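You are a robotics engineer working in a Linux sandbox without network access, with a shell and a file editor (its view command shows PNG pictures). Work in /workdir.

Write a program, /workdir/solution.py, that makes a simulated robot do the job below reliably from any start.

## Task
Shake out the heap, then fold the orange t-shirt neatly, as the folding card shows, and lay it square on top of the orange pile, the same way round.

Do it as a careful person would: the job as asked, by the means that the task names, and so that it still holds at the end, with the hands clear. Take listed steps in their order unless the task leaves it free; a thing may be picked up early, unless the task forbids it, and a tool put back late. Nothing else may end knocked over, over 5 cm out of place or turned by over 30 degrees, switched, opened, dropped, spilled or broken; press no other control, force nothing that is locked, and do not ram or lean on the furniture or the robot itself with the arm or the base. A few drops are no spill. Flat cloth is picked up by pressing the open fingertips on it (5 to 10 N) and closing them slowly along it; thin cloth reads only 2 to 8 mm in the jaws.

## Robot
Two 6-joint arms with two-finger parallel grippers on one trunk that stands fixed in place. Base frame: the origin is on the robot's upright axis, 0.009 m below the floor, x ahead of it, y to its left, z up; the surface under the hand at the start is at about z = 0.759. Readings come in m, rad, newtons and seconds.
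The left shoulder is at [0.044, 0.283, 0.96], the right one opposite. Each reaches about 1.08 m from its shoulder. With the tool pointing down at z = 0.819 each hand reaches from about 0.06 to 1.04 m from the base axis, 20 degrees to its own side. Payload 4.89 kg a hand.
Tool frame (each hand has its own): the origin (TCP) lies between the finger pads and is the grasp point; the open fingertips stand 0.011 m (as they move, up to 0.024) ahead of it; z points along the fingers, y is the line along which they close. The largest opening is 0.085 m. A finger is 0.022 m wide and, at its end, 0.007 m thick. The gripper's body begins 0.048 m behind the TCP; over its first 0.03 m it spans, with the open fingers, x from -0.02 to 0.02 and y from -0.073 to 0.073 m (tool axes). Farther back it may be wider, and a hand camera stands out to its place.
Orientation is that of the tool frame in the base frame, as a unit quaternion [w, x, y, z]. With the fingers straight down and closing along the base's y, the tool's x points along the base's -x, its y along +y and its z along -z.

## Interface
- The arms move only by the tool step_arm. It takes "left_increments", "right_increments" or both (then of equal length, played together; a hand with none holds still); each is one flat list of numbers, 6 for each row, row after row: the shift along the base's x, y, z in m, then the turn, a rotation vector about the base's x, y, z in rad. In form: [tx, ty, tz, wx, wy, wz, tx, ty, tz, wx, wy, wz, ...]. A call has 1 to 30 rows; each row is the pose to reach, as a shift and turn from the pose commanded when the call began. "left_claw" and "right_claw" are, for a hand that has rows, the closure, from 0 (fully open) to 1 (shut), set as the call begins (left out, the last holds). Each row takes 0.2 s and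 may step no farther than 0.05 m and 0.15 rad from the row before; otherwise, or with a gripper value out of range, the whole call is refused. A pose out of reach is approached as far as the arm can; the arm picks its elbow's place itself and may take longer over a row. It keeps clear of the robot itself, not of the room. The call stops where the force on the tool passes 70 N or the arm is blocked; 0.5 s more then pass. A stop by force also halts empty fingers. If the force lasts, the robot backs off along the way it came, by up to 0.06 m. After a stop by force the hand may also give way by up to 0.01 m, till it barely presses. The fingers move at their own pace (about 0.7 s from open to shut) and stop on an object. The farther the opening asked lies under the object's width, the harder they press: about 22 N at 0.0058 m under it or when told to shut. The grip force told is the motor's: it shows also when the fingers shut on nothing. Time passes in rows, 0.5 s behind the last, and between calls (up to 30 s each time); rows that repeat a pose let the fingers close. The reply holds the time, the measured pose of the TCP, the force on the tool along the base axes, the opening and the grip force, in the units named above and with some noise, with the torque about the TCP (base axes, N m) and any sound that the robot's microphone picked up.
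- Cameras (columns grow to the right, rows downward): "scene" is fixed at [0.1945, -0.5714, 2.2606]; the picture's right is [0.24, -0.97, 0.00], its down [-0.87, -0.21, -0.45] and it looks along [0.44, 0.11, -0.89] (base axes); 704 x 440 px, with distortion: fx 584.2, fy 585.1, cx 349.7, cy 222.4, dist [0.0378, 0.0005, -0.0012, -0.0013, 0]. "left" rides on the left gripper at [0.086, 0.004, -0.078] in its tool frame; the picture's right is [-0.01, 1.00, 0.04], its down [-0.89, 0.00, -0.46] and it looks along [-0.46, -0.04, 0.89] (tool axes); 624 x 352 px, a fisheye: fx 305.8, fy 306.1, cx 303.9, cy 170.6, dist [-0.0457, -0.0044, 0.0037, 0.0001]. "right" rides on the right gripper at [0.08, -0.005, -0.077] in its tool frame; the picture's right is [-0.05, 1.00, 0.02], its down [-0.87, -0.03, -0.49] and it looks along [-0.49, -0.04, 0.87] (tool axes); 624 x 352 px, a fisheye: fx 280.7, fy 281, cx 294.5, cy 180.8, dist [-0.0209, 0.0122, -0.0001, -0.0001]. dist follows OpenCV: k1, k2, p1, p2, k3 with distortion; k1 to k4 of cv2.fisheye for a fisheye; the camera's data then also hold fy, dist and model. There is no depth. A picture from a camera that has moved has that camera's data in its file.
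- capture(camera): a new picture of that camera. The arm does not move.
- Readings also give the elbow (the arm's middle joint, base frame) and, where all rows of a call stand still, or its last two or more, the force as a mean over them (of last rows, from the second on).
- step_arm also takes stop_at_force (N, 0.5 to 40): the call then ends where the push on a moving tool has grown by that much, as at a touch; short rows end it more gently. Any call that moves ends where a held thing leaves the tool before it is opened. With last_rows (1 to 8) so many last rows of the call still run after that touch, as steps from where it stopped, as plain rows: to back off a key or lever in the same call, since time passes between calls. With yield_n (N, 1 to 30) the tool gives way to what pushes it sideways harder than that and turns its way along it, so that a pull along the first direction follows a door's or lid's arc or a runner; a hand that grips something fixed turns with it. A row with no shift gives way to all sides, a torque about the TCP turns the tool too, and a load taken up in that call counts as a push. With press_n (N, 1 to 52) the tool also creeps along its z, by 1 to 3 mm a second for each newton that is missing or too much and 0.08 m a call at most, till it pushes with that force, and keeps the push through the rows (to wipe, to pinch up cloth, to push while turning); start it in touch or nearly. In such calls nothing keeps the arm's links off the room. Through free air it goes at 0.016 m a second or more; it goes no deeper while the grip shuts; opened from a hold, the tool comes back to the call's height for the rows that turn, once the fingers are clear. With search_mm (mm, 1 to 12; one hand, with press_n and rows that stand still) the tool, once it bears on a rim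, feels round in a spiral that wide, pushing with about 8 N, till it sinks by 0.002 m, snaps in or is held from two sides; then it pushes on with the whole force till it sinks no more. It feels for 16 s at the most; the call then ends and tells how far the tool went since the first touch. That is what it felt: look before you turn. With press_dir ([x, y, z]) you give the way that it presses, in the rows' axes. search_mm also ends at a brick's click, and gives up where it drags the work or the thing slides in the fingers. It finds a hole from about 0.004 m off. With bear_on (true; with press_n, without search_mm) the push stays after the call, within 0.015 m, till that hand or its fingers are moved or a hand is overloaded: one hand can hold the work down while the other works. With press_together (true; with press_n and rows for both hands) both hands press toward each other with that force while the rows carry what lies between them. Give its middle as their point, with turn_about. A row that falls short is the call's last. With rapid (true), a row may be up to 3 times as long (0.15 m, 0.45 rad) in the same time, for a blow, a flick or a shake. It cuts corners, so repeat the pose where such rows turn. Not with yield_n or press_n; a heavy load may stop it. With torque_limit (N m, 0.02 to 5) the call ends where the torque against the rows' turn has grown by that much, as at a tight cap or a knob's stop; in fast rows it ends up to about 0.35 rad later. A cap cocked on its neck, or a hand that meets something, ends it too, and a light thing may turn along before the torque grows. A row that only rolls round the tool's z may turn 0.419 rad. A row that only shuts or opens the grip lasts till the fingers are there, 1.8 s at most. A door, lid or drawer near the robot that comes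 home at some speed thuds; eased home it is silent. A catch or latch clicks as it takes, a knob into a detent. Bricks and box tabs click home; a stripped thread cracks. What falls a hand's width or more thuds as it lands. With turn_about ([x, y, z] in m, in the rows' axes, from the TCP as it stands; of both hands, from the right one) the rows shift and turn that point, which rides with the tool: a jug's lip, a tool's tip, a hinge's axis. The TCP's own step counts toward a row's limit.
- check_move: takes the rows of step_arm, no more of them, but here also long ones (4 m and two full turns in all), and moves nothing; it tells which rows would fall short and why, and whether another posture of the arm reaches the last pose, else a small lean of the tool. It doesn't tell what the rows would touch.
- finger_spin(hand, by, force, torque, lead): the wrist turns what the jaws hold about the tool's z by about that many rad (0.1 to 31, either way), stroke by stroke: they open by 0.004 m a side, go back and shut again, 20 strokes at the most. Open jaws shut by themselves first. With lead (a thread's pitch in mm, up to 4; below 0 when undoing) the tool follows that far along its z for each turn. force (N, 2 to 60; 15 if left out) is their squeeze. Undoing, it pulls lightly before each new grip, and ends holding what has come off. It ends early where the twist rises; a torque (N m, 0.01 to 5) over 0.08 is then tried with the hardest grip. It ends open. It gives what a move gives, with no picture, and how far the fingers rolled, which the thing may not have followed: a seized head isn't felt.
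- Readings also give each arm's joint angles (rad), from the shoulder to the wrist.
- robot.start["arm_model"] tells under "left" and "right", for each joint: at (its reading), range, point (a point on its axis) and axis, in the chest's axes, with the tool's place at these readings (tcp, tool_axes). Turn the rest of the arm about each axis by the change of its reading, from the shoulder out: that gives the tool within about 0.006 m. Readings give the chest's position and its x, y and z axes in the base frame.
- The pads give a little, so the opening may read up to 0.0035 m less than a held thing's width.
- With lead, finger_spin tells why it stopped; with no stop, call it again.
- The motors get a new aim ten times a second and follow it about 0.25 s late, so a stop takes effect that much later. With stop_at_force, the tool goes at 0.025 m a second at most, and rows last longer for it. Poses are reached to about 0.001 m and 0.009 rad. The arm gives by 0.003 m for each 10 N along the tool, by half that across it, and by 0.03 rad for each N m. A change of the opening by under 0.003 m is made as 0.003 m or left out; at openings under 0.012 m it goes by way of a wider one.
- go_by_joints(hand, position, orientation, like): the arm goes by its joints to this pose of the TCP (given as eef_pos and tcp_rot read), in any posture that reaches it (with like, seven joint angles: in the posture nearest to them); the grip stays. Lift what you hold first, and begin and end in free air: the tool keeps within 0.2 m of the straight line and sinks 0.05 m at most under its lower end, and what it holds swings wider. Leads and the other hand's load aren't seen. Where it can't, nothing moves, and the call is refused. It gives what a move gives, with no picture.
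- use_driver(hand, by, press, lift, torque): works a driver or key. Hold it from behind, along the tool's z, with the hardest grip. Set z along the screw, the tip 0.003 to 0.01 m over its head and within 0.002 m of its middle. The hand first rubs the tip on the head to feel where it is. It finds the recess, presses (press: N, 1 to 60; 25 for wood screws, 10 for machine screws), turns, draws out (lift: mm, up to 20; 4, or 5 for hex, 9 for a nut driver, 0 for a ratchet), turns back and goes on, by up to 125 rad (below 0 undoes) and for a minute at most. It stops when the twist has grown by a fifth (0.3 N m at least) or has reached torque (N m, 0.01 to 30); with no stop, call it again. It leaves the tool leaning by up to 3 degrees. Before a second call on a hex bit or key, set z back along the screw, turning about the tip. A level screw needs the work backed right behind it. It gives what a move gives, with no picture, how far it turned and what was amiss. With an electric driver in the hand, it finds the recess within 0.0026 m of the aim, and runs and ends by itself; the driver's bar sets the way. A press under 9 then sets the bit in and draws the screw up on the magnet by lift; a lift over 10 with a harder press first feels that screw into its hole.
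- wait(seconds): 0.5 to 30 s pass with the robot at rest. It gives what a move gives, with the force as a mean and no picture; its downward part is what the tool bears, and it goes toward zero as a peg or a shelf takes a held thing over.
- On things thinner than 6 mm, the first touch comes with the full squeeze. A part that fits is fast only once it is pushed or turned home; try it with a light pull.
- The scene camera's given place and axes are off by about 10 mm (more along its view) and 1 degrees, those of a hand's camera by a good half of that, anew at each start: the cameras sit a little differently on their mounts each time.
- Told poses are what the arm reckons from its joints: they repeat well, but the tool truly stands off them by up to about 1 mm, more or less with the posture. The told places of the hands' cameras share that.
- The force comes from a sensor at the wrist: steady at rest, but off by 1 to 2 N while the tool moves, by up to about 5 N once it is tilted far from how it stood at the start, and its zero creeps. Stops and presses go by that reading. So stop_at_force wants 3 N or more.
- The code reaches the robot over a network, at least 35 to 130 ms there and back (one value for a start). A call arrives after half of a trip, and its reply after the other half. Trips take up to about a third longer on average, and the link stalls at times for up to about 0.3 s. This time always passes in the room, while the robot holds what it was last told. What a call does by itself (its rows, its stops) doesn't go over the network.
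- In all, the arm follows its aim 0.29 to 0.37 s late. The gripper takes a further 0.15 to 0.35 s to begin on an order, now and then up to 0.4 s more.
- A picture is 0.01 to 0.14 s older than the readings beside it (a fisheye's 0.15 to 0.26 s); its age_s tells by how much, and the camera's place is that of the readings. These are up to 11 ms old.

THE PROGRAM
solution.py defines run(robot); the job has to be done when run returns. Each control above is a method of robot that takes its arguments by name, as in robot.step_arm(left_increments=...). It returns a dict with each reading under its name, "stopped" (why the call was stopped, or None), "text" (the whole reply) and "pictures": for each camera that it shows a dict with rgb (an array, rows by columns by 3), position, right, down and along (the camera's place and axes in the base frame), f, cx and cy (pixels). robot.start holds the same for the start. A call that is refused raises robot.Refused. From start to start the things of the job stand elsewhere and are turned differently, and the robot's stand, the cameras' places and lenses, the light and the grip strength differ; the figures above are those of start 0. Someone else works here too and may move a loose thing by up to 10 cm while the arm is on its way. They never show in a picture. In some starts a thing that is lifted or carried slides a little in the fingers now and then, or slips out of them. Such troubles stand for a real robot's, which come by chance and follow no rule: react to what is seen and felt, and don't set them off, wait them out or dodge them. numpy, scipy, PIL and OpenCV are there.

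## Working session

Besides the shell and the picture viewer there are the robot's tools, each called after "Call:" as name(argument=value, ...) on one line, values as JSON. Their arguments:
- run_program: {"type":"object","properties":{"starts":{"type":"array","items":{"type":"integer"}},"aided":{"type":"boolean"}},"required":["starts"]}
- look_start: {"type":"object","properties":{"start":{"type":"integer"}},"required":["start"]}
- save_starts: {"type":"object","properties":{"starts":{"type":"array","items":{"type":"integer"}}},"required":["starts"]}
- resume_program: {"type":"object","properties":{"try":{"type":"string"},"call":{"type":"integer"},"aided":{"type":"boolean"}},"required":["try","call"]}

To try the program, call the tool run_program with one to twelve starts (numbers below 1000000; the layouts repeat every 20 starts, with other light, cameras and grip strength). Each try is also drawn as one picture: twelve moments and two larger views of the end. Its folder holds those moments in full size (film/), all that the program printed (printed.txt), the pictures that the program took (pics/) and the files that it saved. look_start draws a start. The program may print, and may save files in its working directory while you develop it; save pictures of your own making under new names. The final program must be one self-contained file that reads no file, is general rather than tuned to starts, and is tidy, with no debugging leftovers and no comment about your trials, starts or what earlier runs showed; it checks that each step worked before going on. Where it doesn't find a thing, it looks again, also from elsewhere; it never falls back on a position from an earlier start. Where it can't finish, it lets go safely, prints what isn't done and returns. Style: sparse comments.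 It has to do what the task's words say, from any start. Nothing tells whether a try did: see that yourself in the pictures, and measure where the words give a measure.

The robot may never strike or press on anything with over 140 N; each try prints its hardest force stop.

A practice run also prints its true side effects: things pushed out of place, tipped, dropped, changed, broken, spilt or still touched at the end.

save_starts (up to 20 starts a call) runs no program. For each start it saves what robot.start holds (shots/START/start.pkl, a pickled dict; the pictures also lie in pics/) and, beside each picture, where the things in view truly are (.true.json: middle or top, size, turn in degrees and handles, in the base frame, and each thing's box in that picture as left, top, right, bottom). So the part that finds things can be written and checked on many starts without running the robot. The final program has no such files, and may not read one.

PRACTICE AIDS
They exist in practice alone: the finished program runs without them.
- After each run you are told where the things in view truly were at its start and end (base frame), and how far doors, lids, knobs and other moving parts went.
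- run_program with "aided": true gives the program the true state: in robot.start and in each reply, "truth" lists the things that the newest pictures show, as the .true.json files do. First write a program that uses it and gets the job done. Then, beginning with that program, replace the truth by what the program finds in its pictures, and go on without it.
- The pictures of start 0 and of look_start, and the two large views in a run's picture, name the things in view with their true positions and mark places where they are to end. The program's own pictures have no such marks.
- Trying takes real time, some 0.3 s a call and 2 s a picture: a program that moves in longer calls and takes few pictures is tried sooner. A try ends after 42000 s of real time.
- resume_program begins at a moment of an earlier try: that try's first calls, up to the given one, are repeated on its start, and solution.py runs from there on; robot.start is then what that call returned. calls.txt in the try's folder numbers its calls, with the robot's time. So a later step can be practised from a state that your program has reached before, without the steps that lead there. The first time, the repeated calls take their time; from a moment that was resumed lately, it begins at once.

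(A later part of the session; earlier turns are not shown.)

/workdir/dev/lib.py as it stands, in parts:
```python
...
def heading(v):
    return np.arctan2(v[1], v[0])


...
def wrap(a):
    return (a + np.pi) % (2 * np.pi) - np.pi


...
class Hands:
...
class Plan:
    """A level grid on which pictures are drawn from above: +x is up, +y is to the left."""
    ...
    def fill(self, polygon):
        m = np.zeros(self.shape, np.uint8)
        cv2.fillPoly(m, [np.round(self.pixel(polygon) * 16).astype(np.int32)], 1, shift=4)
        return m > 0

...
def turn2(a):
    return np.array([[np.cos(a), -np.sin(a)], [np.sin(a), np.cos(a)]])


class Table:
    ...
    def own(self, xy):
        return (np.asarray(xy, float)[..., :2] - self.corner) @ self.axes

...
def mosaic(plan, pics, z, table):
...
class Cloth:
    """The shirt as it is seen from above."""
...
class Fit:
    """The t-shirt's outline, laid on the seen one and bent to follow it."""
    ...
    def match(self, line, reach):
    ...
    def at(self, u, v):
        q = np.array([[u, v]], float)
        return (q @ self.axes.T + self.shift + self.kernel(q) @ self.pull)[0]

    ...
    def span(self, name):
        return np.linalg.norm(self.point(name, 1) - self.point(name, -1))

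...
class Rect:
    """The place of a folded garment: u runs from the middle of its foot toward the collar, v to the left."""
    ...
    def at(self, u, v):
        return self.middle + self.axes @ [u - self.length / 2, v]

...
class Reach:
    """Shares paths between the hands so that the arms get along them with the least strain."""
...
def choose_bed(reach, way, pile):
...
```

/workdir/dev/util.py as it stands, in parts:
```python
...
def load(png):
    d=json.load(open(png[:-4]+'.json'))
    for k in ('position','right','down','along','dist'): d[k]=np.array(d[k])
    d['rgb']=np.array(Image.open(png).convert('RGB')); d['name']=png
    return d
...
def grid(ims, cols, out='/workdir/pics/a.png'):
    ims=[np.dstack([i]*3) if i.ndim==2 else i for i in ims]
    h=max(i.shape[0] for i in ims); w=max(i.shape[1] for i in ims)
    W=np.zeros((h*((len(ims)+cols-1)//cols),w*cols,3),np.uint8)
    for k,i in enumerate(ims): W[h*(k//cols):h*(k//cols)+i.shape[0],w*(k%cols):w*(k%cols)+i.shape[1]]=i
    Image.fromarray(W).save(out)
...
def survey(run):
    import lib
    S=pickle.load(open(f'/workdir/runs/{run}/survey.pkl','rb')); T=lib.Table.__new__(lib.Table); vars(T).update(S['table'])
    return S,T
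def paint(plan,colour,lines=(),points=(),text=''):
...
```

Call:
run_program(starts=[40,41,43,44,46,49,50,51,52,53,59,62])

```text
start 40: the program ran to its end; ended at 338 s after 200 calls; force stops 0; side effects: none; picture: runs/020_start40/film.png
truly, at the start (base frame, m): orange t-shirt middle [0.8, -0.05, 0.791], its own corners (two of the hem, then the upper outer ends) [[0.872, -0.017, 0.761], [0.807, -0.051, 0.761], [0.718, 0.024, 0.76], [0.879, -0.102, 0.76]], the middle of its top edge [0.713, -0.06, 0.764], 20% lying open
truly, at the end (base frame, m): orange t-shirt middle [0.633, -0.553, 0.81], its own corners (two of the hem, then the upper outer ends) [[0.707, -0.603, 0.816], [0.658, -0.652, 0.816], [0.698, -0.564, 0.807], [0.613, -0.604, 0.816]], the middle of its top edge [0.7, -0.646, 0.801], 27% lying open; folded orange t-shirt middle [0.641, -0.565, 0.788]; folded orange t-shirt middle [0.642, -0.566, 0.769]
truly, parts that move: light switch rocker turns from -7 (shut) to 7 (open) degrees: 7 at the start, 7 to 7 on the way, 7 at the end; door lever turns from 0 (shut) to 40 (open) degrees: -0 at the start, -0 to -0 on the way, -0 at the end
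Done: the t-shirt lies folded on the orange pile.

start 41: the program ran to its end; ended at 330 s after 184 calls; force stops 0; side effects: none; picture: runs/020_start41/film.png
truly, at the start (base frame, m): orange t-shirt middle [0.742, 0.011, 0.79], its own corners (two of the hem, then the upper outer ends) [[0.82, -0.002, 0.76], [0.748, 0.006, 0.76], [0.716, 0.118, 0.759], [0.778, -0.076, 0.759]], the middle of its top edge [0.666, 0.052, 0.763], 20% lying open; folded orange t-shirt middle [0.441, -0.507, 0.788]; folded orange t-shirt middle [0.441, -0.507, 0.768]
truly, at the end (base frame, m): orange t-shirt middle [0.431, -0.504, 0.809], its own corners (two of the hem, then the upper outer ends) [[0.532, -0.471, 0.816], [0.529, -0.527, 0.808], [0.47, -0.457, 0.808], [0.47, -0.563, 0.817]], the middle of its top edge [0.545, -0.489, 0.809], 26% lying open; folded orange t-shirt middle [0.448, -0.507, 0.787]; folded orange t-shirt middle [0.448, -0.508, 0.768]
truly, parts that move: light switch rocker turns from -7 (shut) to 7 (open) degrees: 7 at the start, 7 to 7 on the way, 7 at the end; door lever turns from 0 (shut) to 40 (open) degrees: -0 at the start, -0 to -0 on the way, -0 at the end
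Done: the t-shirt lies folded on the orange pile.

start 43: the program ran to its end; ended at 356 s after 218 calls; force stops 0; side effects: none; picture: runs/020_start43/film.png
truly, at the start (base frame, m): orange t-shirt middle [0.722, 0.014, 0.785], its own corners (two of the hem, then the upper outer ends) [[0.801, 0.004, 0.755], [0.728, 0.009, 0.755], [0.692, 0.12, 0.755], [0.762, -0.072, 0.755]], the middle of its top edge [0.644, 0.051, 0.759], 20% lying open
truly, at the end (base frame, m): orange t-shirt middle [0.499, -0.573, 0.804], its own corners (two of the hem, then the upper outer ends) [[0.559, -0.506, 0.803], [0.573, -0.566, 0.808], [0.51, -0.514, 0.802], [0.546, -0.588, 0.815]], the middle of its top edge [0.607, -0.529, 0.796], 27% lying open; folded orange t-shirt middle [0.516, -0.568, 0.782]; folded orange t-shirt middle [0.516, -0.569, 0.763]
truly, parts that move: light switch rocker turns from -7 (shut) to 7 (open) degrees: 7 at the start, 7 to 7 on the way, 7 at the end; door lever turns from 0 (shut) to 40 (open) degrees: -0 at the start, -0 to -0 on the way, -0 at the end
Done: the t-shirt lies folded on the orange pile.

start 44: the program ran to its end; ended at 316 s after 184 calls; force stops 0; side effects: none; picture: runs/020_start44/film.png
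truly, at the start (base frame, m): orange t-shirt middle [0.737, 0.188, 0.773], its own corners (two of the hem, then the upper outer ends) [[0.816, 0.179, 0.743], [0.743, 0.183, 0.743], [0.705, 0.294, 0.743], [0.778, 0.103, 0.743]], the middle of its top edge [0.658, 0.225, 0.747], 20% lying open; door lever middle [1.052, 0.513, 1.012], turned to -0.0 degrees (shut 0.0, open 40.0)
truly, at the end (base frame, m): orange t-shirt middle [0.371, -0.431, 0.793], its own corners (two of the hem, then the upper outer ends) [[0.448, -0.41, 0.797], [0.458, -0.486, 0.792], [0.404, -0.396, 0.792], [0.419, -0.486, 0.8]], the middle of its top edge [0.484, -0.469, 0.784], 27% lying open; folded orange t-shirt middle [0.382, -0.433, 0.77]; folded orange t-shirt middle [0.382, -0.434, 0.751]
truly, parts that move: door lever turns from 0 (shut) to 40 (open) degrees: -0 at the start, -0 to -0 on the way, -0 at the end; light switch rocker turns from -7 (shut) to 7 (open) degrees: 7 at the start, 7 to 7 on the way, 7 at the end
Done: the t-shirt lies folded on the orange pile.

start 46: the program crashed; ended at 432 s after 232 calls; force stops 0; side effects: none; picture: runs/020_start46/film.png
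truly, at the start (base frame, m): orange t-shirt middle [0.809, -0.059, 0.774], its own corners (two of the hem, then the upper outer ends) [[0.888, -0.048, 0.743], [0.816, -0.062, 0.743], [0.753, 0.036, 0.743], [0.869, -0.131, 0.743]], the middle of its top edge [0.724, -0.042, 0.747], 21% lying open; door lever middle [1.061, 0.356, 1.013], turned to -0.0 degrees (shut 0.0, open 40.0); folded orange t-shirt middle [0.445, -0.625, 0.772]; folded orange t-shirt middle [0.445, -0.625, 0.752]
truly, at the end (base frame, m): orange t-shirt middle [0.629, -0.119, 0.748], its own corners (two of the hem, then the upper outer ends) [[0.409, -0.285, 0.753], [0.407, 0.029, 0.746], [0.737, 0.103, 0.751], [0.771, -0.273, 0.764]], the middle of its top edge [0.755, -0.112, 0.744], 88% lying open; light switch rocker middle [1.027, -0.056, 1.185], turned to 7.0 degrees (shut -7.0, open 7.0)
truly, parts that move: door lever turns from 0 (shut) to 40 (open) degrees: -0 at the start, -0 to -0 on the way, -0 at the end; light switch rocker turns from -7 (shut) to 7 (open) degrees: 7 at the start, 7 to 7 on the way, 7 at the end
Traceback (most recent call last):
  File "solution.py", line 1574, in run
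    job.work()
    ~~~~~~~~^^
  File "solution.py", line 1546, in work
    self.fold_up()
    ~~~~~~~~~~~~^^
  File "solution.py", line 1501, in fold_up
    fit = self.spread_out()
  File "solution.py", line 1375, in spread_out
    overtime(self)
    ~~~~~~~~^^^^^^
  File "solution.py", line 977, in overtime
    raise RuntimeError('overtime')
RuntimeError: overtime

start 49: the program crashed; ended at 433 s after 254 calls; force stops 0; side effects: none; picture: runs/020_start49/film.png
truly, at the start (base frame, m): orange t-shirt middle [0.713, 0.055, 0.789], its own corners (two of the hem, then the upper outer ends) [[0.789, 0.033, 0.759], [0.718, 0.049, 0.759], [0.699, 0.164, 0.759], [0.739, -0.036, 0.759]], the middle of its top edge [0.642, 0.104, 0.763], 21% lying open; door lever middle [0.999, 0.488, 1.028], turned to -0.0 degrees (shut 0.0, open 40.0)
truly, at the end (base frame, m): orange t-shirt middle [0.68, 0.078, 0.789], its own corners (two of the hem, then the upper outer ends) [[0.676, 0.166, 0.759], [0.635, 0.039, 0.758], [0.72, 0.072, 0.764], [0.702, 0.108, 0.765]], the middle of its top edge [0.796, 0.087, 0.766], 22% lying open; light switch rocker middle [0.988, 0.075, 1.2], turned to 7.0 degrees (shut -7.0, open 7.0); door lever middle [0.999, 0.488, 1.028], turned to -0.0 degrees (shut 0.0, open 40.0)
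truly, parts that move: door lever turns from 0 (shut) to 40 (open) degrees: -0 at the start, -0 to -0 on the way, -0 at the end; light switch rocker turns from -7 (shut) to 7 (open) degrees: 7 at the start, 7 to 7 on the way, 7 at the end
Traceback (most recent call last):
  File "solution.py", line 1574, in run
    job.work()
    ~~~~~~~~^^
  File "solution.py", line 1546, in work
    self.fold_up()
    ~~~~~~~~~~~~^^
  File "solution.py", line 1501, in fold_up
    fit = self.spread_out()
  File "solution.py", line 1375, in spread_out
    overtime(self)
    ~~~~~~~~^^^^^^
  File "solution.py", line 977, in overtime
    raise RuntimeError('overtime')
RuntimeError: overtime

start 50: the program crashed; ended at 438 s after 257 calls; force stops 0; side effects: none; picture: runs/020_start50/film.png
truly, at the start (base frame, m): orange t-shirt middle [0.773, -0.133, 0.787], its own corners (two of the hem, then the upper outer ends) [[0.848, -0.158, 0.757], [0.778, -0.139, 0.757], [0.765, -0.023, 0.757], [0.795, -0.225, 0.757]], the middle of its top edge [0.704, -0.081, 0.761], 21% lying open
truly, at the end (base frame, m): orange t-shirt middle [0.454, -0.185, 0.768], its own corners (two of the hem, then the upper outer ends) [[0.516, -0.29, 0.757], [0.476, -0.347, 0.757], [0.496, -0.104, 0.787], [0.577, -0.177, 0.757]], the middle of its top edge [0.414, -0.01, 0.76], 55% lying open; light switch rocker middle [1.004, -0.149, 1.199], turned to 7.0 degrees (shut -7.0, open 7.0)
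truly, parts that move: door lever turns from 0 (shut) to 40 (open) degrees: -0 at the start, -0 to -0 on the way, -0 at the end; light switch rocker turns from -7 (shut) to 7 (open) degrees: 7 at the start, 7 to 7 on the way, 7 at the end
Traceback (most recent call last):
  File "solution.py", line 1574, in run
    job.work()
    ~~~~~~~~^^
  File "solution.py", line 1546, in work
    self.fold_up()
    ~~~~~~~~~~~~^^
  File "solution.py", line 1501, in fold_up
    fit = self.spread_out()
  File "solution.py", line 1375, in spread_out
    overtime(self)
    ~~~~~~~~^^^^^^
  File "solution.py", line 977, in overtime
    raise RuntimeError('overtime')
RuntimeError: overtime

start 51: the program crashed; ended at 429 s after 227 calls; force stops 0; side effects: none; picture: runs/020_start51/film.png
truly, at the start (base frame, m): orange t-shirt middle [0.749, -0.07, 0.781], its own corners (two of the hem, then the upper outer ends) [[0.824, -0.044, 0.75], [0.757, -0.072, 0.75], [0.675, 0.011, 0.75], [0.823, -0.129, 0.75]], the middle of its top edge [0.663, -0.072, 0.754], 20% lying open
truly, at the end (base frame, m): orange t-shirt middle [0.463, -0.105, 0.762], its own corners (two of the hem, then the upper outer ends) [[0.381, -0.319, 0.759], [0.526, -0.216, 0.75], [0.49, -0.021, 0.758], [0.644, -0.114, 0.75]], the middle of its top edge [0.476, 0.085, 0.752], 46% lying open; light switch rocker middle [1.05, -0.114, 1.192], turned to 7.0 degrees (shut -7.0, open 7.0)
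truly, parts that move: light switch rocker turns from -7 (shut) to 7 (open) degrees: 7 at the start, 7 to 7 on the way, 7 at the end
Traceback (most recent call last):
  File "solution.py", line 1574, in run
    job.work()
    ~~~~~~~~^^
  File "solution.py", line 1546, in work
    self.fold_up()
    ~~~~~~~~~~~~^^
  File "solution.py", line 1501, in fold_up
    fit = self.spread_out()
  File "solution.py", line 1375, in spread_out
    overtime(self)
    ~~~~~~~~^^^^^^
  File "solution.py", line 977, in overtime
    raise RuntimeError('overtime')
RuntimeError: overtime

start 52: the program crashed; ended at 435 s after 238 calls; force stops 0; side effects: none; picture: runs/020_start52/film.png
truly, at the start (base frame, m): orange t-shirt middle [0.706, 0.205, 0.784], its own corners (two of the hem, then the upper outer ends) [[0.783, 0.186, 0.754], [0.712, 0.2, 0.754], [0.689, 0.314, 0.754], [0.735, 0.116, 0.754]], the middle of its top edge [0.633, 0.252, 0.758], 20% lying open; folded orange t-shirt middle [0.456, -0.358, 0.783]; folded orange t-shirt middle [0.456, -0.358, 0.763]; door lever middle [1.011, 0.6, 1.023], turned to -0.0 degrees (shut 0.0, open 40.0)
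truly, at the end (base frame, m): orange t-shirt middle [0.536, 0.036, 0.758], its own corners (two of the hem, then the upper outer ends) [[0.793, -0.019, 0.755], [0.656, 0.268, 0.759], [0.357, 0.194, 0.768], [0.542, -0.226, 0.762]], the middle of its top edge [0.508, 0.012, 0.758], 78% lying open; light switch rocker middle [0.99, 0.187, 1.196], turned to 7.0 degrees (shut -7.0, open 7.0)
truly, parts that move: door lever turns from 0 (shut) to 40 (open) degrees: -0 at the start, -0 to -0 on the way, -0 at the end; light switch rocker turns from -7 (shut) to 7 (open) degrees: 7 at the start, 7 to 7 on the way, 7 at the end
Traceback (most recent call last):
  File "solution.py", line 1574, in run
    job.work()
    ~~~~~~~~^^
  File "solution.py", line 1546, in work
    self.fold_up()
    ~~~~~~~~~~~~^^
  File "solution.py", line 1501, in fold_up
    fit = self.spread_out()
  File "solution.py", line 1375, in spread_out
    overtime(self)
    ~~~~~~~~^^^^^^
  File "solution.py", line 977, in overtime
    raise RuntimeError('overtime')
RuntimeError: overtime

start 53: the program ran to its end; ended at 355 s after 198 calls; force stops 0; side effects: none; picture: runs/020_start53/film.png
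truly, at the start (base frame, m): orange t-shirt middle [0.783, 0.036, 0.782], its own corners (two of the hem, then the upper outer ends) [[0.862, 0.032, 0.752], [0.789, 0.032, 0.752], [0.744, 0.139, 0.752], [0.829, -0.046, 0.752]], the middle of its top edge [0.702, 0.067, 0.756], 21% lying open
truly, at the end (base frame, m): orange t-shirt middle [0.531, -0.525, 0.801], its own corners (two of the hem, then the upper outer ends) [[0.601, -0.536, 0.806], [0.596, -0.602, 0.798], [0.583, -0.496, 0.798], [0.547, -0.594, 0.814]], the middle of its top edge [0.627, -0.594, 0.793], 27% lying open; folded orange t-shirt middle [0.548, -0.534, 0.779]; folded orange t-shirt middle [0.548, -0.535, 0.76]
truly, parts that move: light switch rocker turns from -7 (shut) to 7 (open) degrees: 7 at the start, 7 to 7 on the way, 7 at the end; door lever turns from 0 (shut) to 40 (open) degrees: -0 at the start, -0 to -0 on the way, -0 at the end
Done: the t-shirt lies folded on the orange pile.

start 59: the program crashed; ended at 454 s after 234 calls; force stops 0; side effects: none; picture: runs/020_start59/film.png
truly, at the start (base frame, m): orange t-shirt middle [0.73, 0.12, 0.788], its own corners (two of the hem, then the upper outer ends) [[0.81, 0.117, 0.758], [0.737, 0.116, 0.758], [0.691, 0.223, 0.758], [0.777, 0.038, 0.758]], the middle of its top edge [0.649, 0.151, 0.762], 21% lying open; door lever middle [1.035, 0.448, 1.027], turned to -0.0 degrees (shut 0.0, open 40.0)
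truly, at the end (base frame, m): orange t-shirt middle [0.505, -0.013, 0.763], its own corners (two of the hem, then the upper outer ends) [[0.626, -0.241, 0.76], [0.75, 0.047, 0.761], [0.501, 0.26, 0.763], [0.346, -0.187, 0.772]], the middle of its top edge [0.499, 0.008, 0.763], 74% lying open
truly, parts that move: door lever turns from 0 (shut) to 40 (open) degrees: -0 at the start, -0 to -0 on the way, -0 at the end; light switch rocker turns from -7 (shut) to 7 (open) degrees: 7 at the start, 7 to 7 on the way, 7 at the end
Traceback (most recent call last):
  File "solution.py", line 1574, in run
    job.work()
    ~~~~~~~~^^
  File "solution.py", line 1546, in work
    self.fold_up()
    ~~~~~~~~~~~~^^
  File "solution.py", line 1501, in fold_up
    fit = self.spread_out()
  File "solution.py", line 1375, in spread_out
    overtime(self)
    ~~~~~~~~^^^^^^
  File "solution.py", line 977, in overtime
    raise RuntimeError('overtime')
RuntimeError: overtime

start 62: the program crashed; ended at 430 s after 238 calls; force stops 0; side effects: none; picture: runs/020_start62/film.png
truly, at the start (base frame, m): orange t-shirt middle [0.776, -0.144, 0.781], its own corners (two of the hem, then the upper outer ends) [[0.855, -0.15, 0.751], [0.782, -0.148, 0.75], [0.74, -0.039, 0.75], [0.82, -0.227, 0.75]], the middle of its top edge [0.696, -0.11, 0.754], 21% lying open; light switch rocker middle [1.002, -0.14, 1.192], turned to 7.0 degrees (shut -7.0, open 7.0)
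truly, at the end (base frame, m): orange t-shirt middle [0.487, -0.187, 0.754], its own corners (two of the hem, then the upper outer ends) [[0.691, -0.329, 0.759], [0.664, -0.016, 0.753], [0.442, 0.026, 0.757], [0.384, -0.439, 0.754]], the middle of its top edge [0.491, -0.215, 0.755], 70% lying open; light switch rocker middle [1.002, -0.14, 1.192], turned to 7.0 degrees (shut -7.0, open 7.0)
truly, parts that move: light switch rocker turns from -7 (shut) to 7 (open) degrees: 7 at the start, 7 to 7 on the way, 7 at the end; door lever turns from 0 (shut) to 40 (open) degrees: -0 at the start, -0 to -0 on the way, -0 at the end
Traceback (most recent call last):
  File "solution.py", line 1574, in run
    job.work()
    ~~~~~~~~^^
  File "solution.py", line 1546, in work
    self.fold_up()
    ~~~~~~~~~~~~^^
  File "solution.py", line 1501, in fold_up
    fit = self.spread_out()
  File "solution.py", line 1375, in spread_out
    overtime(self)
    ~~~~~~~~^^^^^^
  File "solution.py", line 977, in overtime
    raise RuntimeError('overtime')
RuntimeError: overtime
```

```bash
cd /workdir/dev; python3 notes.py $(ls ../runs | tail -12) | sed "s#\[{.*}\]##"
```

```text
020_start40 real 3799 v04:0.031 [FIT .034 .309 .420] (2.0/2.4) spread 0.448(2.0/2.4) v06:0.0971p1348 [FIT .024 .311 .473] (2.0/2.4) spread 0.314(2.0/2.4) [SWEEP .508] v08:0.1445 [FIT .007 .313 .473] v09:0.1455 (2.4/3.6) v11:0.1076 (2.7/2.7) v13:0.0728 [STRIP [0.434 .168] .008 .997] (2.0/2.0) [PACKET [0.21  .171] .007 1.002] [PACKET [0.209 .17 ] .006 1.011] (6.0/5.2) [OVER [15.  7.  1.  5.] [0.226 .183] print .963 [-8.  5.]] [PUSH [-91. 113.] .02 [0.223 .186]] [PUSH [-7. 10.] .01 [0.219 .184]]

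020_start41 real 3579 v03:0.0288 [FIT .033 .298 .402] (4.8/2.7) spread 0.422(4.4/2.0) v05:0.0955p2216 [FIT .025 .299 .454] (2.4/2.0) spread 0.297(2.4/2.0) [SWEEP .505] v07:0.1472 [FIT .005 .316 .490] v08:0.1475 (2.7/2.7) v10:0.1053 (2.4/1.6) v12:0.0713 [STRIP [0.436 .162] .006 1.007] (2.0/2.0) [PACKET [0.211 .167] .004 1.008] [PACKET [0.212 .166] .004 1.002] (6.4/6.0) [OVER [13. -0.  2. 21.] [0.226 .178] print .978 [-8. 10.]] [PUSH [2. 3.] -0.02 [0.225 .174]]

020_start43 real 3894 v04:0.0312 [FIT .033 .314 .379] (2.4/2.7) spread 0.440(1.9/2.7) v06:0.0997p1240 [FIT .025 .313 .445] (1.9/3.2) spread 0.315(1.9/3.2) [SWEEP .512] v08:0.1464 [FIT .007 .315 .469] v09:0.146 (3.2/2.7) v11:0.1127 (2.7/2.4) v13:0.0742 [STRIP [0.433 .169] .010 1.012] (1.6/2.4) [PACKET [0.208 .177] .008 1.001] [PACKET [0.208 .181] .009 1.006] (6.5/5.7) [OVER [14.  1. 11. 22.] [0.231 .183] print 1.009 [ 3. -3.]] [PUSH [  6. 175.] .08 [0.232 .179]] [PUSH [21. 19.] .13 [0.23  .177]] [PUSH [-5.  .] .03 [0.227 .18 ]]

020_start44 real 3587 v03:0.0323 [FIT .034 .267 .468] (2.8/4.0) spread 0.450(2.4/3.6) v05:0.0994p1700 [FIT .025 .312 .464] (2.4/3.2) spread 0.319(2.4/2.8) [SWEEP .498] v07:0.1478 [FIT .008 .313 .486] v08:0.1471 (3.2/3.2) v10:0.1093 (2.0/2.0) v12:0.0732 [STRIP [0.433 .166] .009 1.017] (3.2/2.4) [PACKET [0.204 .174] .003 1.002] [PACKET [0.207 .174] .005 .994] (6.4/6.8) [OVER [7. 6. 4. 5.] [0.223 .187] print .959 [ 1. -0.]] [PUSH [-6.  4.] -0.06 [0.223 .184]]

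020_start46 real 5722 v03:0.0287 [FIT .034 .318 .424] (4.1/3.6) spread 0.484(3.6/1.7) v05:0.1036p1640 [FIT .023 .314 .490] (1.9/2.9) spread 0.309(1.7/2.9) [FLING .398] v07:0.125 [FIT .014 .315 .381] (2.9/3.1) spread 0.306(2.9/3.1) [FLING .398] v09:0.1295 [FIT .011 .319 .390] v10:0.1294 (4.1/4.1) v12:0.0987 (2.4/3.6) v14:0.0692 [STRIP [0.386 .175] .025 1.024] [TROUBLE the sides are not folded in squarely ['fold_up','again','fold_hem']] v15:0.0687 [FIT .031 .226 .390] (1.7/2.9) spread 0.490(1.7/2.4) v17:0.0726 [FIT .029 .289 .434] (2.9/2.4) spread 0.377(2.9/1.9) v19:0.1249p6052 [FIT .015 .253 .489] (2.9/3.1) spread 0.258(2.4/3.1) [FLING .398] v21:0.1051 [FIT .023 .283 .424] (3.1/1.9) spread 0.418(3.1/1.9) [FLING .398] v23:0.1145p1576 [FIT .017 .310 .421] (2.4/2.9) spread 0.301(2.4/2.9) v25:0.1439 [FIT .008 .314 .459] (2.9/2.9) spread 0.309(2.9/2.9) [FLING .398] v27:0.132 [FIT .010 .319 .439]

020_start49 real 5001 v04:0.031 [FIT .033 .274 .471] (3.6/3.6) spread 0.429(3.6/3.2) v06:0.0989p1260 [FIT .024 .309 .461] (2.0/2.0) spread 0.306(2.0/2.0) [FLING .434] v08:0.1355 [FIT .008 .313 .431] (2.8/2.8) spread 0.304(2.8/2.8) [FLING .434] v10:0.1361 [FIT .008 .320 .442] v11:0.136 (3.2/3.6) v13:0.0996 (2.8/2.4) v15:0.0701 [STRIP [0.408 .17 ] .012 1.013] (2.8/2.4) [PACKET [0.206 .175] .011 1.017] [PACKET [0.206 .18 ] .011 1.010] (6.4/7.2) [OVER [ 8.  1. 30. 22.] [0.25  .188] print .992 [26. -1.]] [TROUBLE the t-shirt does not lie square on the pile ['work','check_stack']] (2.8/-) v27:0.035p2448 [PUSH [ 25. 167.] .1 [0.215 .17 ]] [PUSH [32. 14.] .18 [0.212 .169]] [PUSH [-1. -2.] .06 [0.209 .173]] v36:0.0323p1992 [FIT .033 .276 .463]

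020_start50 real 5177 v04:0.029 [FIT .034 .310 .405] (2.5/2.7) spread 0.428(2.5/2.7) v06:0.0993p1280 [FIT .025 .309 .456] (1.5/2.5) spread 0.306(1.5/2.5) [FLING .418] v08:0.1265 [FIT .013 .315 .379] (2.5/2.5) spread 0.301(2.5/2.5) [FLING .418] v10:0.1368 [FIT .008 .316 .435] v11:0.1369 (2.7/2.7) v13:0.0982 (2.7/3.2) v15:0.0699 [STRIP [0.398 .173] .015 1.013] (4.5/2.7) [PACKET [0.206 .174] .007 1.010] [PACKET [0.209 .174] .007 1.013] (5.5/6.7) [OVER [10.  8. 30. 10.] [0.256 .193] print .974 [32. -2.]] [TROUBLE the t-shirt does not lie square on the pile ['work','check_stack']] (2.0/-) v27:0.0281p2320 [PUSH [ 17. 162.] -0.0 [0.215 .169]] [PUSH [-1.  4.] -0.03 [0.213 .167]] v33:0.0278p1992 [FIT .033 .293 .451] (4.5/4.0) spread 0.256(4.0/3.2) v35:0.0839 [FIT .029 .268 .338]

020_start51 real 5845 v03:0.029 [FIT .033 .316 .380] (2.4/2.7) spread 0.427(2.4/2.4) v05:0.0958p1316 [FIT .025 .303 .456] (2.7/1.9) spread 0.309(2.4/1.9) [FLING .410] v07:0.1295 [FIT .010 .311 .427] (3.2/3.2) spread 0.295(2.7/3.2) [FLING .410] v09:0.1313 [FIT .009 .313 .432] v10:0.1324 (2.7/2.7) v12:0.0958 (2.7/2.4) v14:0.0689 [STRIP [0.393 .173] .016 1.011] [TROUBLE the sides are not folded in squarely ['fold_up','again','fold_hem']] v15:0.0689 [FIT .030 .194 .413] (4.9/1.6) spread 0.461(4.3/1.6) v17:0.0683 [FIT .028 .270 .456] (4.1/2.7) spread 0.319(3.5/2.4) v19:0.118p4496 [FIT .018 .330 .358] (2.7/2.4) spread 0.307(2.7/2.4) [FLING .410] v21:0.1338 [FIT .010 .305 .470] v22:0.1338 (2.7/3.2) v24:0.0984 (2.4/2.4) v26:0.0693 [STRIP [0.393 .173] .020 1.019] [TROUBLE the sides are not folded in squarely ['fold_up','again','fold_hem']] v27:0.07 [FIT .029 .209 .408] (4.1/1.9) spread 0.478(3.5/1.6) v29:0.0675 [FIT .029 .250 .395]

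020_start52 real 5927 v04:0.0327p32 [FIT .034 .275 .467] (2.4/2.4) spread 0.438(2.4/1.9) v06:0.099p1192 [FIT .024 .309 .452] (1.9/2.4) spread 0.311(1.9/2.4) [FLING .300] v08:0.1079 [FIT .021 .317 .394] (2.4/2.9) spread 0.309(2.4/2.9) [FLING .301] v10:0.1121 [FIT .018 .318 .401] [HOVER v11_hover 7.4] (1.9/2.4) spread 0.451(1.9/2.4) v12:0.116 [FIT .017 .323 .453] (3.2/2.9) spread 0.311(3.2/2.4) [FLING .300] v14:0.1133 [FIT .017 .317 .395] (2.9/3.6) spread 0.306(2.9/3.6) [FLING .301] v16:0.1111 [FIT .019 .323 .406] (1.9/1.2) spread 0.482(1.9/1.2) v18:0.1142 [FIT .018 .319 .461] (1.9/3.2) spread 0.307(1.9/3.2) [FLING .301] v20:0.1117 [FIT .017 .315 .400] (2.9/2.9) spread 0.310(2.9/2.9) [FLING .300] v22:0.1108 [FIT .019 .321 .403] (2.4/-) v24:0.0513 [FIT .031 .248 .419] (3.6/2.9) spread 0.470(3.6/2.9) v26:0.117 [FIT .015 .320 .492]

020_start53 real 4044 v04:0.0308 [FIT .034 .249 .464] (1.9/3.2) spread 0.436(1.9/2.9) v06:0.0972p1316 [FIT .025 .308 .464] (1.6/2.9) spread 0.309(1.6/2.9) [SWEEP .531] v08:0.1466 [FIT .005 .311 .492] v09:0.1464 (2.6/2.6) v11:0.1079 (2.6/1.6) v13:0.0704 [STRIP [0.428 .16 ] .008 1.025] (2.9/1.9) [PACKET [0.203 .172] .004 .998] [PACKET [0.206 .174] .005 .992] (5.8/6.1) [OVER [13.  9.  .  7.] [0.228 .186] print .966 [-3. -6.]] [PUSH [ 14. 138.] -0.07 [0.229 .185]] [PUSH [-8.  9.] -0.1 [0.227 .186]]

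020_start59 real 5997 v03:0.0321 [FIT .033 .310 .390] (4.4/3.0) spread 0.435(4.1/2.2) v05:0.1036p1736 [FIT .024 .313 .469] (3.0/2.2) spread 0.310(2.2/2.2) [FLING .360] v07:0.1247 [FIT .013 .320 .443] (3.3/3.3) spread 0.314(3.3/3.3) [FLING .359] v09:0.1274 [FIT .013 .321 .443] (2.2/3.0) spread 0.318(2.2/3.0) v11:0.1513 [FIT .006 .320 .492] (1.9/3.3) spread 0.312(1.9/3.3) [FLING .360] v13:0.1353 [FIT .010 .315 .499] (1.9/3.7) spread 0.310(1.9/3.7) [FLING .360] v15:0.1336 [FIT .011 .319 .503] (1.9/3.7) spread 0.308(1.9/3.3) v17:0.1487 [FIT .008 .318 .442] (1.9/3.3) spread 0.315(1.9/3.3) [FLING .359] v19:0.1341 [FIT .011 .315 .497] (2.2/4.1) spread 0.312(2.2/3.7) [FLING .360] v21:0.136 [FIT .011 .320 .501] (3.7/-) v23:0.0529 [FIT .032 .270 .448] (2.2/3.7) spread 0.505(2.2/3.3) v25:0.1101 [FIT .020 .315 .473]

020_start62 real 6091 v04:0.0281 [FIT .034 .319 .452] (2.9/2.4) spread 0.430(2.9/1.9) v06:0.0982p1308 [FIT .024 .308 .465] (1.7/2.4) spread 0.310(1.7/2.4) [FLING .394] v08:0.1309 [FIT .010 .314 .426] (3.1/3.1) spread 0.308(3.1/3.1) [FLING .394] v10:0.1323 [FIT .010 .319 .428] (2.4/1.9) spread 0.308(2.4/1.9) v12:0.1418 [FIT .007 .319 .454] (3.6/3.1) spread 0.313(3.6/3.1) [FLING .394] v14:0.1345 [FIT .009 .319 .469] (4.1/2.4) spread 0.307(3.6/2.4) [FLING .394] v16:0.1369 [FIT .009 .320 .474] (2.9/2.9) spread 0.311(2.9/2.9) v18:0.1436 [FIT .008 .321 .428] (2.9/2.9) spread 0.310(2.9/2.9) [FLING .394] v20:0.1366 [FIT .010 .319 .469] (2.9/1.9) spread 0.309(2.9/1.9) [FLING .394] v22:0.1298 [FIT .013 .325 .440] (-/2.4) v24:0.0546 [FIT .031 .247 .420] (3.6/3.1) spread 0.456(3.6/3.1) v26:0.1037 [FIT .023 .310 .476]
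```

```bash
cd /workdir/dev; python3 show.py 020_start40 020_start41 020_start43 020_start44 020_start53
```

```text
(no output)
```

View /workdir/pics/a.png

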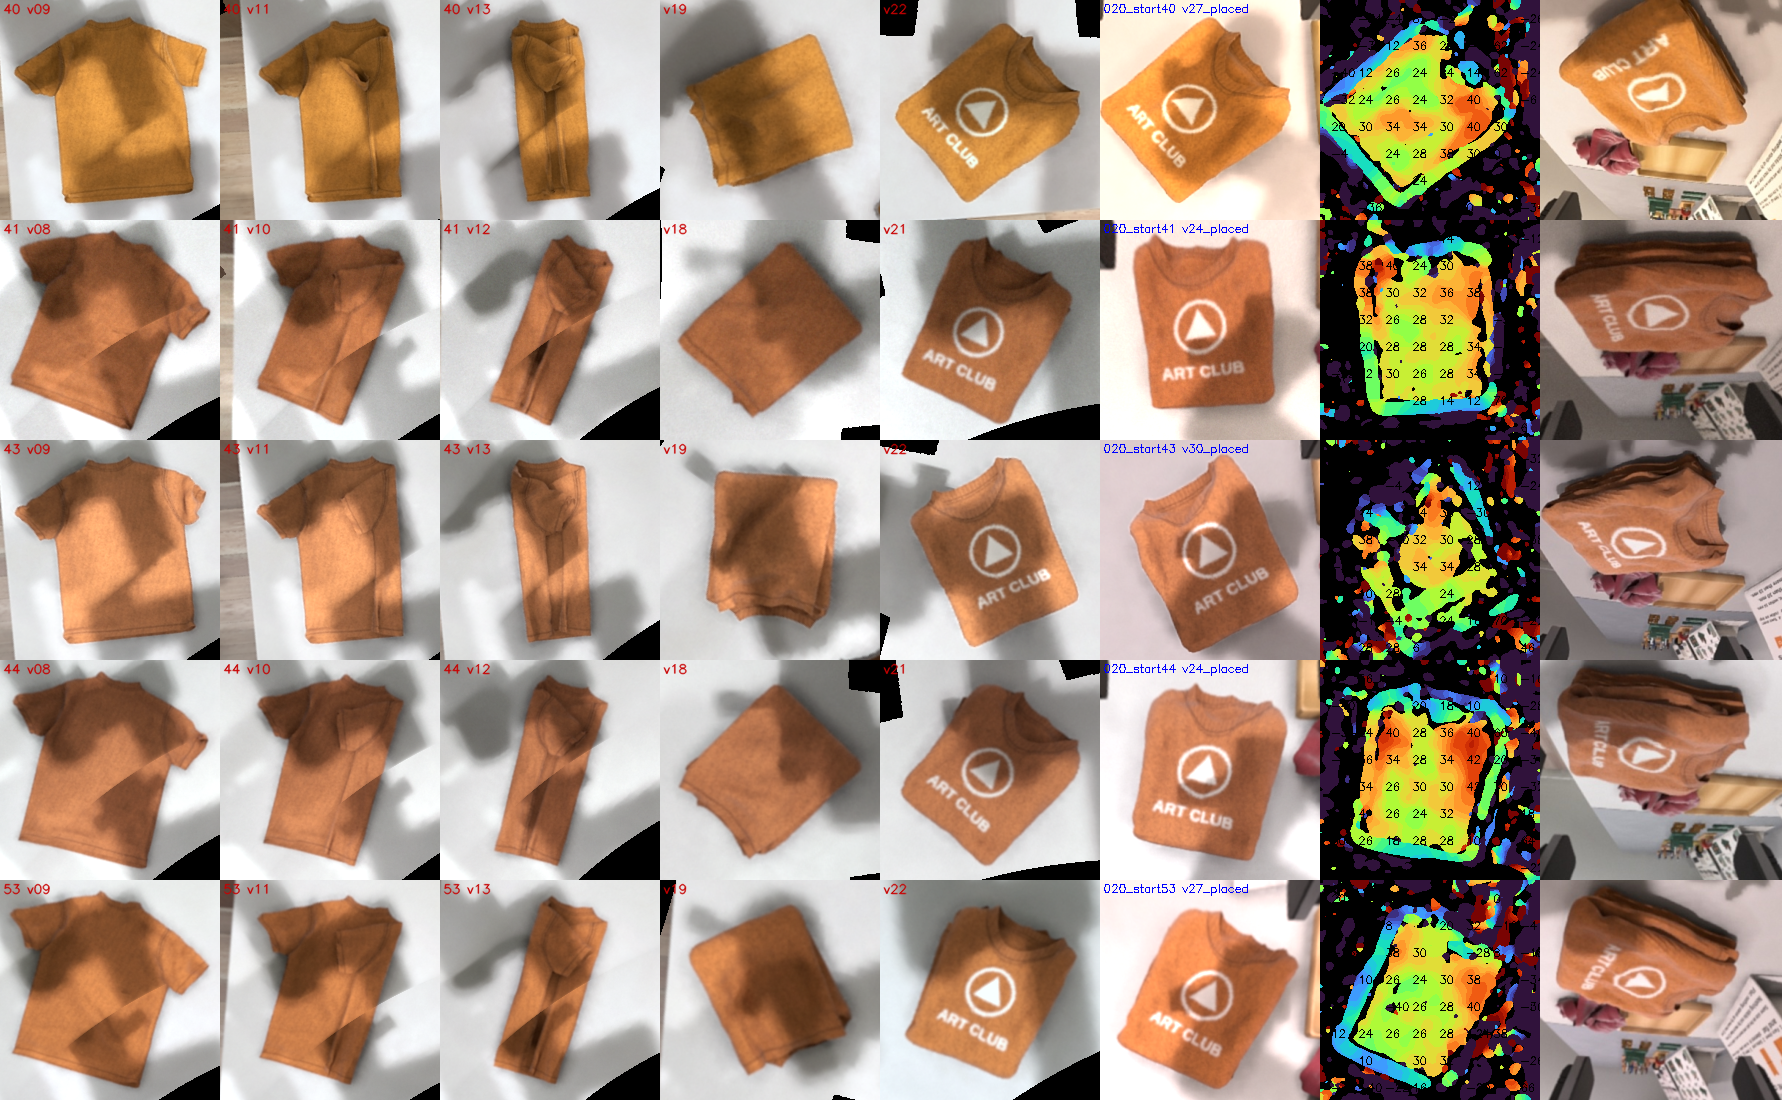

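```bash
cd /workdir/dev; cat > t12.py <<'E'
"""t12.py runs: packet before lift, pile before, union after, in their own frames"""
import sys,re
from util import *
from lib import *
class Rp(Plan):
    def __init__(s,c,a,r,res):
        super().__init__((-r,-r),(r,r),res); s.c,s.A=c,turn2(a); s.xy=s.xy@s.A.T+c
    def pixel(s,xy): return super().pixel((np.asarray(xy)-s.c)@s.A)
cols=[]
for run in sys.argv[1:]:
    S,T=survey(run); L=open(f'/workdir/runs/{run}/notes.txt').read().split('\n')
    es=[i for i,l in enumerate(L) if l.startswith('OVER')]
    if not es: continue
    e=es[-1]; B=[]
    for i,l in enumerate(L):
        if l.startswith('BOX'):
            m=re.match(r'BOX \[(.*?)\] (\S+)',l); n=[re.search(r'view (v\d+_box)',x) for x in L[i-2:i]]; n=[x[1] for x in n if x][-1]
            V=pickle.load(open(f'/workdir/runs/{run}/{n}.pkl','rb')); B.append((i,np.array(m[1].split(),float),float(m[2]),V))
    h=max(i for i in range(e) if L[i].startswith('== hang'))
    pile=[b for b in B if b[0]<h][-1]; pk=[b for b in B if b[0]<h and b[3]['z']<T.z+0.025][-1]; un=[b for b in B if b[0]<e][-1]
    col=[]
    P=Rp(pk[1],pk[2],0.15,0.001); col.append(paint(P,mosaic(P,pk[3]['pics'][1:2],pk[3]['z'],T)[0],pk[3]['lines'],text=run)[:,::-1])
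    P=Rp(pile[1],pile[2],0.15,0.001)
    col.append(paint(P,mosaic(P,pile[3]['pics'][1:2],pile[3]['z'],T)[0],pile[3]['lines'],text=run))
    col.append(paint(P,mosaic(P,un[3]['pics'][1:2],un[3]['z'],T)[0],pile[3]['lines']+un[3]['lines'],text=L[e][:24]))
    cols.append(np.vstack(col if len(sys.argv)<8 else col[::2]))
grid(cols,6)
E
python3 t12.py 020_start40 020_start41 020_start43 020_start44 020_start53 020_start49
```

```text
(no output)
```

View /workdir/pics/a.png

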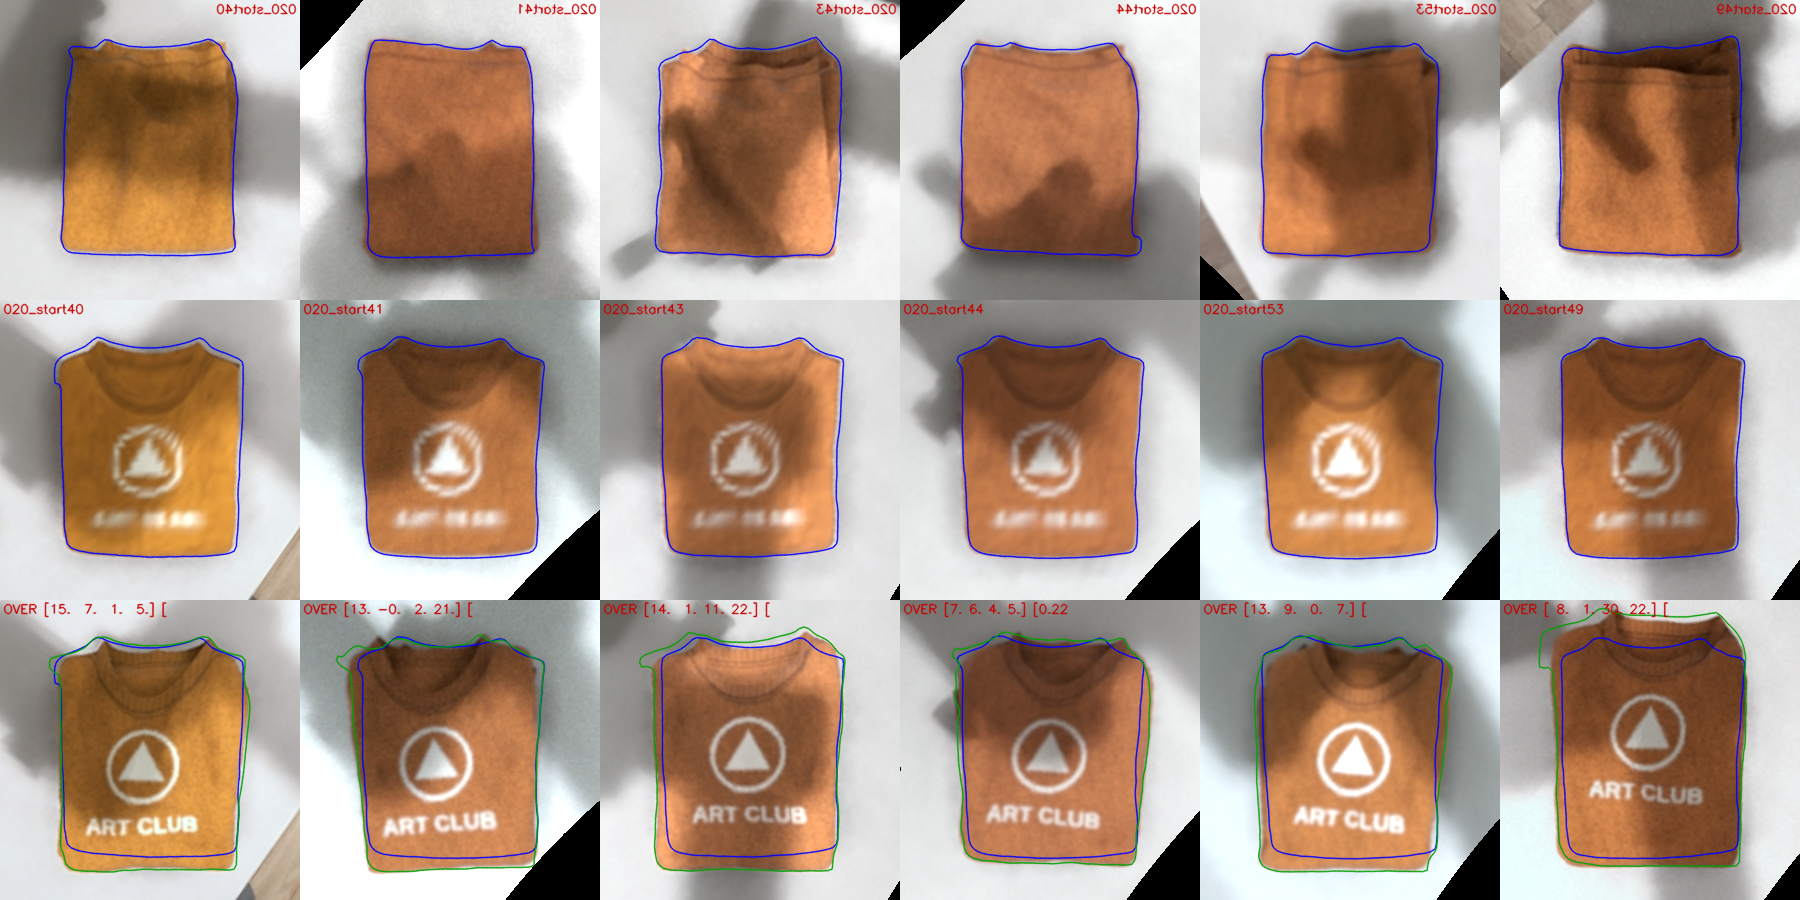

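```bash
cd /workdir/dev && cat > t13.py <<'E'
from util import *
from lib import *
import re,sys
np.set_printoptions(precision=3,suppress=True,linewidth=200)
class Rb: pass
seen={}
for d in sorted(glob.glob('/workdir/runs/*/survey.pkl')): seen[int(d.split('start')[1].split('/')[0])%20]=d.split('/')[-2]
for k,run in sorted(seen.items()):
    S,T=survey(run); r=Rb(); r.start=pickle.load(open(f'/workdir/shots/{k}/start.pkl','rb')); H=Hands(r); R=Reach(H,T)
    b=choose_bed(R,int(sys.argv[1]),Rect(S['pile'][:2],0,0.22,0.2))
    room=(T.depth-T.own([b.at(0,v) for v in (-.155,.155)])[:,0].max())/(b.axes[:,0]@T.axes[:,0])
    tr=[t for f in glob.glob(f'/workdir/shots/{k}/pics/*.true.json') for t in json.load(open(f)) if 'switch' in t['name']]
    print(k,run,'cost %.2f'%b.cost,b.origin,'turn %.2f'%wrap(heading(b.axes[:,0])-T.angle),'T %.2f'%T.angle,T.corner,'own',T.own(b.origin),'depth %.3f room %.3f'%(T.depth,room), T.own(tr[0].get('centre',tr[0].get('middle'))) if tr else '')
E
python3 t13.py 1; python3 - <<'E'
from util import *
from lib import *
for run in sorted(os.listdir('/workdir/runs')):
    if not run.startswith(('020','018')): continue
    S,T=survey(run); out=[]
    for f in sorted(glob.glob(f'/workdir/runs/{run}/v*_view.pkl')):
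        V=pickle.load(open(f,'rb'))
        if 'c' not in V or cv2.contourArea(V['lines'][0].astype(np.float32))<0.127: continue
        plan=Plan(V['c']-0.35,V['c']+0.35,0.002); m=plan.fill(V['lines'][0]); C=Cloth(plan,m,m&False,m&False); F=Fit(C)
        out.append('%s a%.3f L%.3f s%.3f'%(f[-12:-9],C.area,np.linalg.norm(F.at(0.42,0)-F.at(0,0)),F.span('sleeve')))
    print(run,' | '.join(out))
E
```

```text
018_start22 v08 a0.135 L0.449 s0.408 | v09 a0.135 L0.449 s0.408
018_start25 v07 a0.146 L0.439 s0.488 | v08 a0.146 L0.439 s0.488
018_start36 v10 a0.138 L0.436 s0.451 | v12 a0.140 L0.448 s0.460 | v13 a0.140 L0.447 s0.460
018_start38 v08 a0.147 L0.439 s0.489 | v09 a0.147 L0.440 s0.488
018_start47 v08 a0.146 L0.438 s0.490 | v09 a0.144 L0.434 s0.488
018_start54 v08 a0.136 L0.439 s0.407 | v09 a0.136 L0.440 s0.406
020_start40 v08 a0.144 L0.442 s0.472 | v09 a0.146 L0.444 s0.474
020_start41 v07 a0.147 L0.439 s0.490 | v08 a0.147 L0.440 s0.490
020_start43 v08 a0.146 L0.442 s0.468 | v09 a0.146 L0.440 s0.467
020_start44 v07 a0.148 L0.443 s0.487 | v08 a0.147 L0.440 s0.486
020_start46 v09 a0.130 L0.393 s0.390 | v10 a0.129 L0.394 s0.388 | v25 a0.144 L0.441 s0.460 | v27 a0.132 L0.388 s0.439
020_start49 v08 a0.136 L0.408 s0.431 | v10 a0.136 L0.399 s0.442 | v11 a0.136 L0.400 s0.440
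020_start50 v10 a0.137 L0.402 s0.435 | v11 a0.137 L0.404 s0.432
020_start51 v07 a0.129 L0.390 s0.426 | v09 a0.131 L0.397 s0.431 | v10 a0.133 L0.400 s0.433 | v21 a0.134 L0.401 s0.468 | v22 a0.134 L0.402 s0.467
020_start52 
020_start53 v08 a0.147 L0.438 s0.492 | v09 a0.146 L0.438 s0.493
020_start59 v11 a0.151 L0.440 s0.491 | v13 a0.135 L0.371 s0.499 | v15 a0.134 L0.362 s0.503 | v17 a0.149 L0.442 s0.441 | v19 a0.134 L0.368 s0.496 | v21 a0.136 L0.371 s0.501
020_start62 v08 a0.131 L0.387 s0.427 | v10 a0.132 L0.385 s0.427 | v12 a0.142 L0.429 s0.455 | v14 a0.134 L0.379 s0.469 | v16 a0.137 L0.383 s0.474 | v18 a0.144 L0.434 s0.429 | v20 a0.137 L0.382 s0.468 | v22 a0.130 L0.365 s0.440Traceback (most recent call last):
  File "/workdir/dev/t13.py", line 12, in <module>
    tr=[t for f in glob.glob(f'/workdir/shots/{k}/pics/*.true.json') for t in json.load(open(f)) if 'switch' in t['name']]
                                                                                                                ~^^^^^^^^
TypeError: string indices must be integers, not 'str'
```

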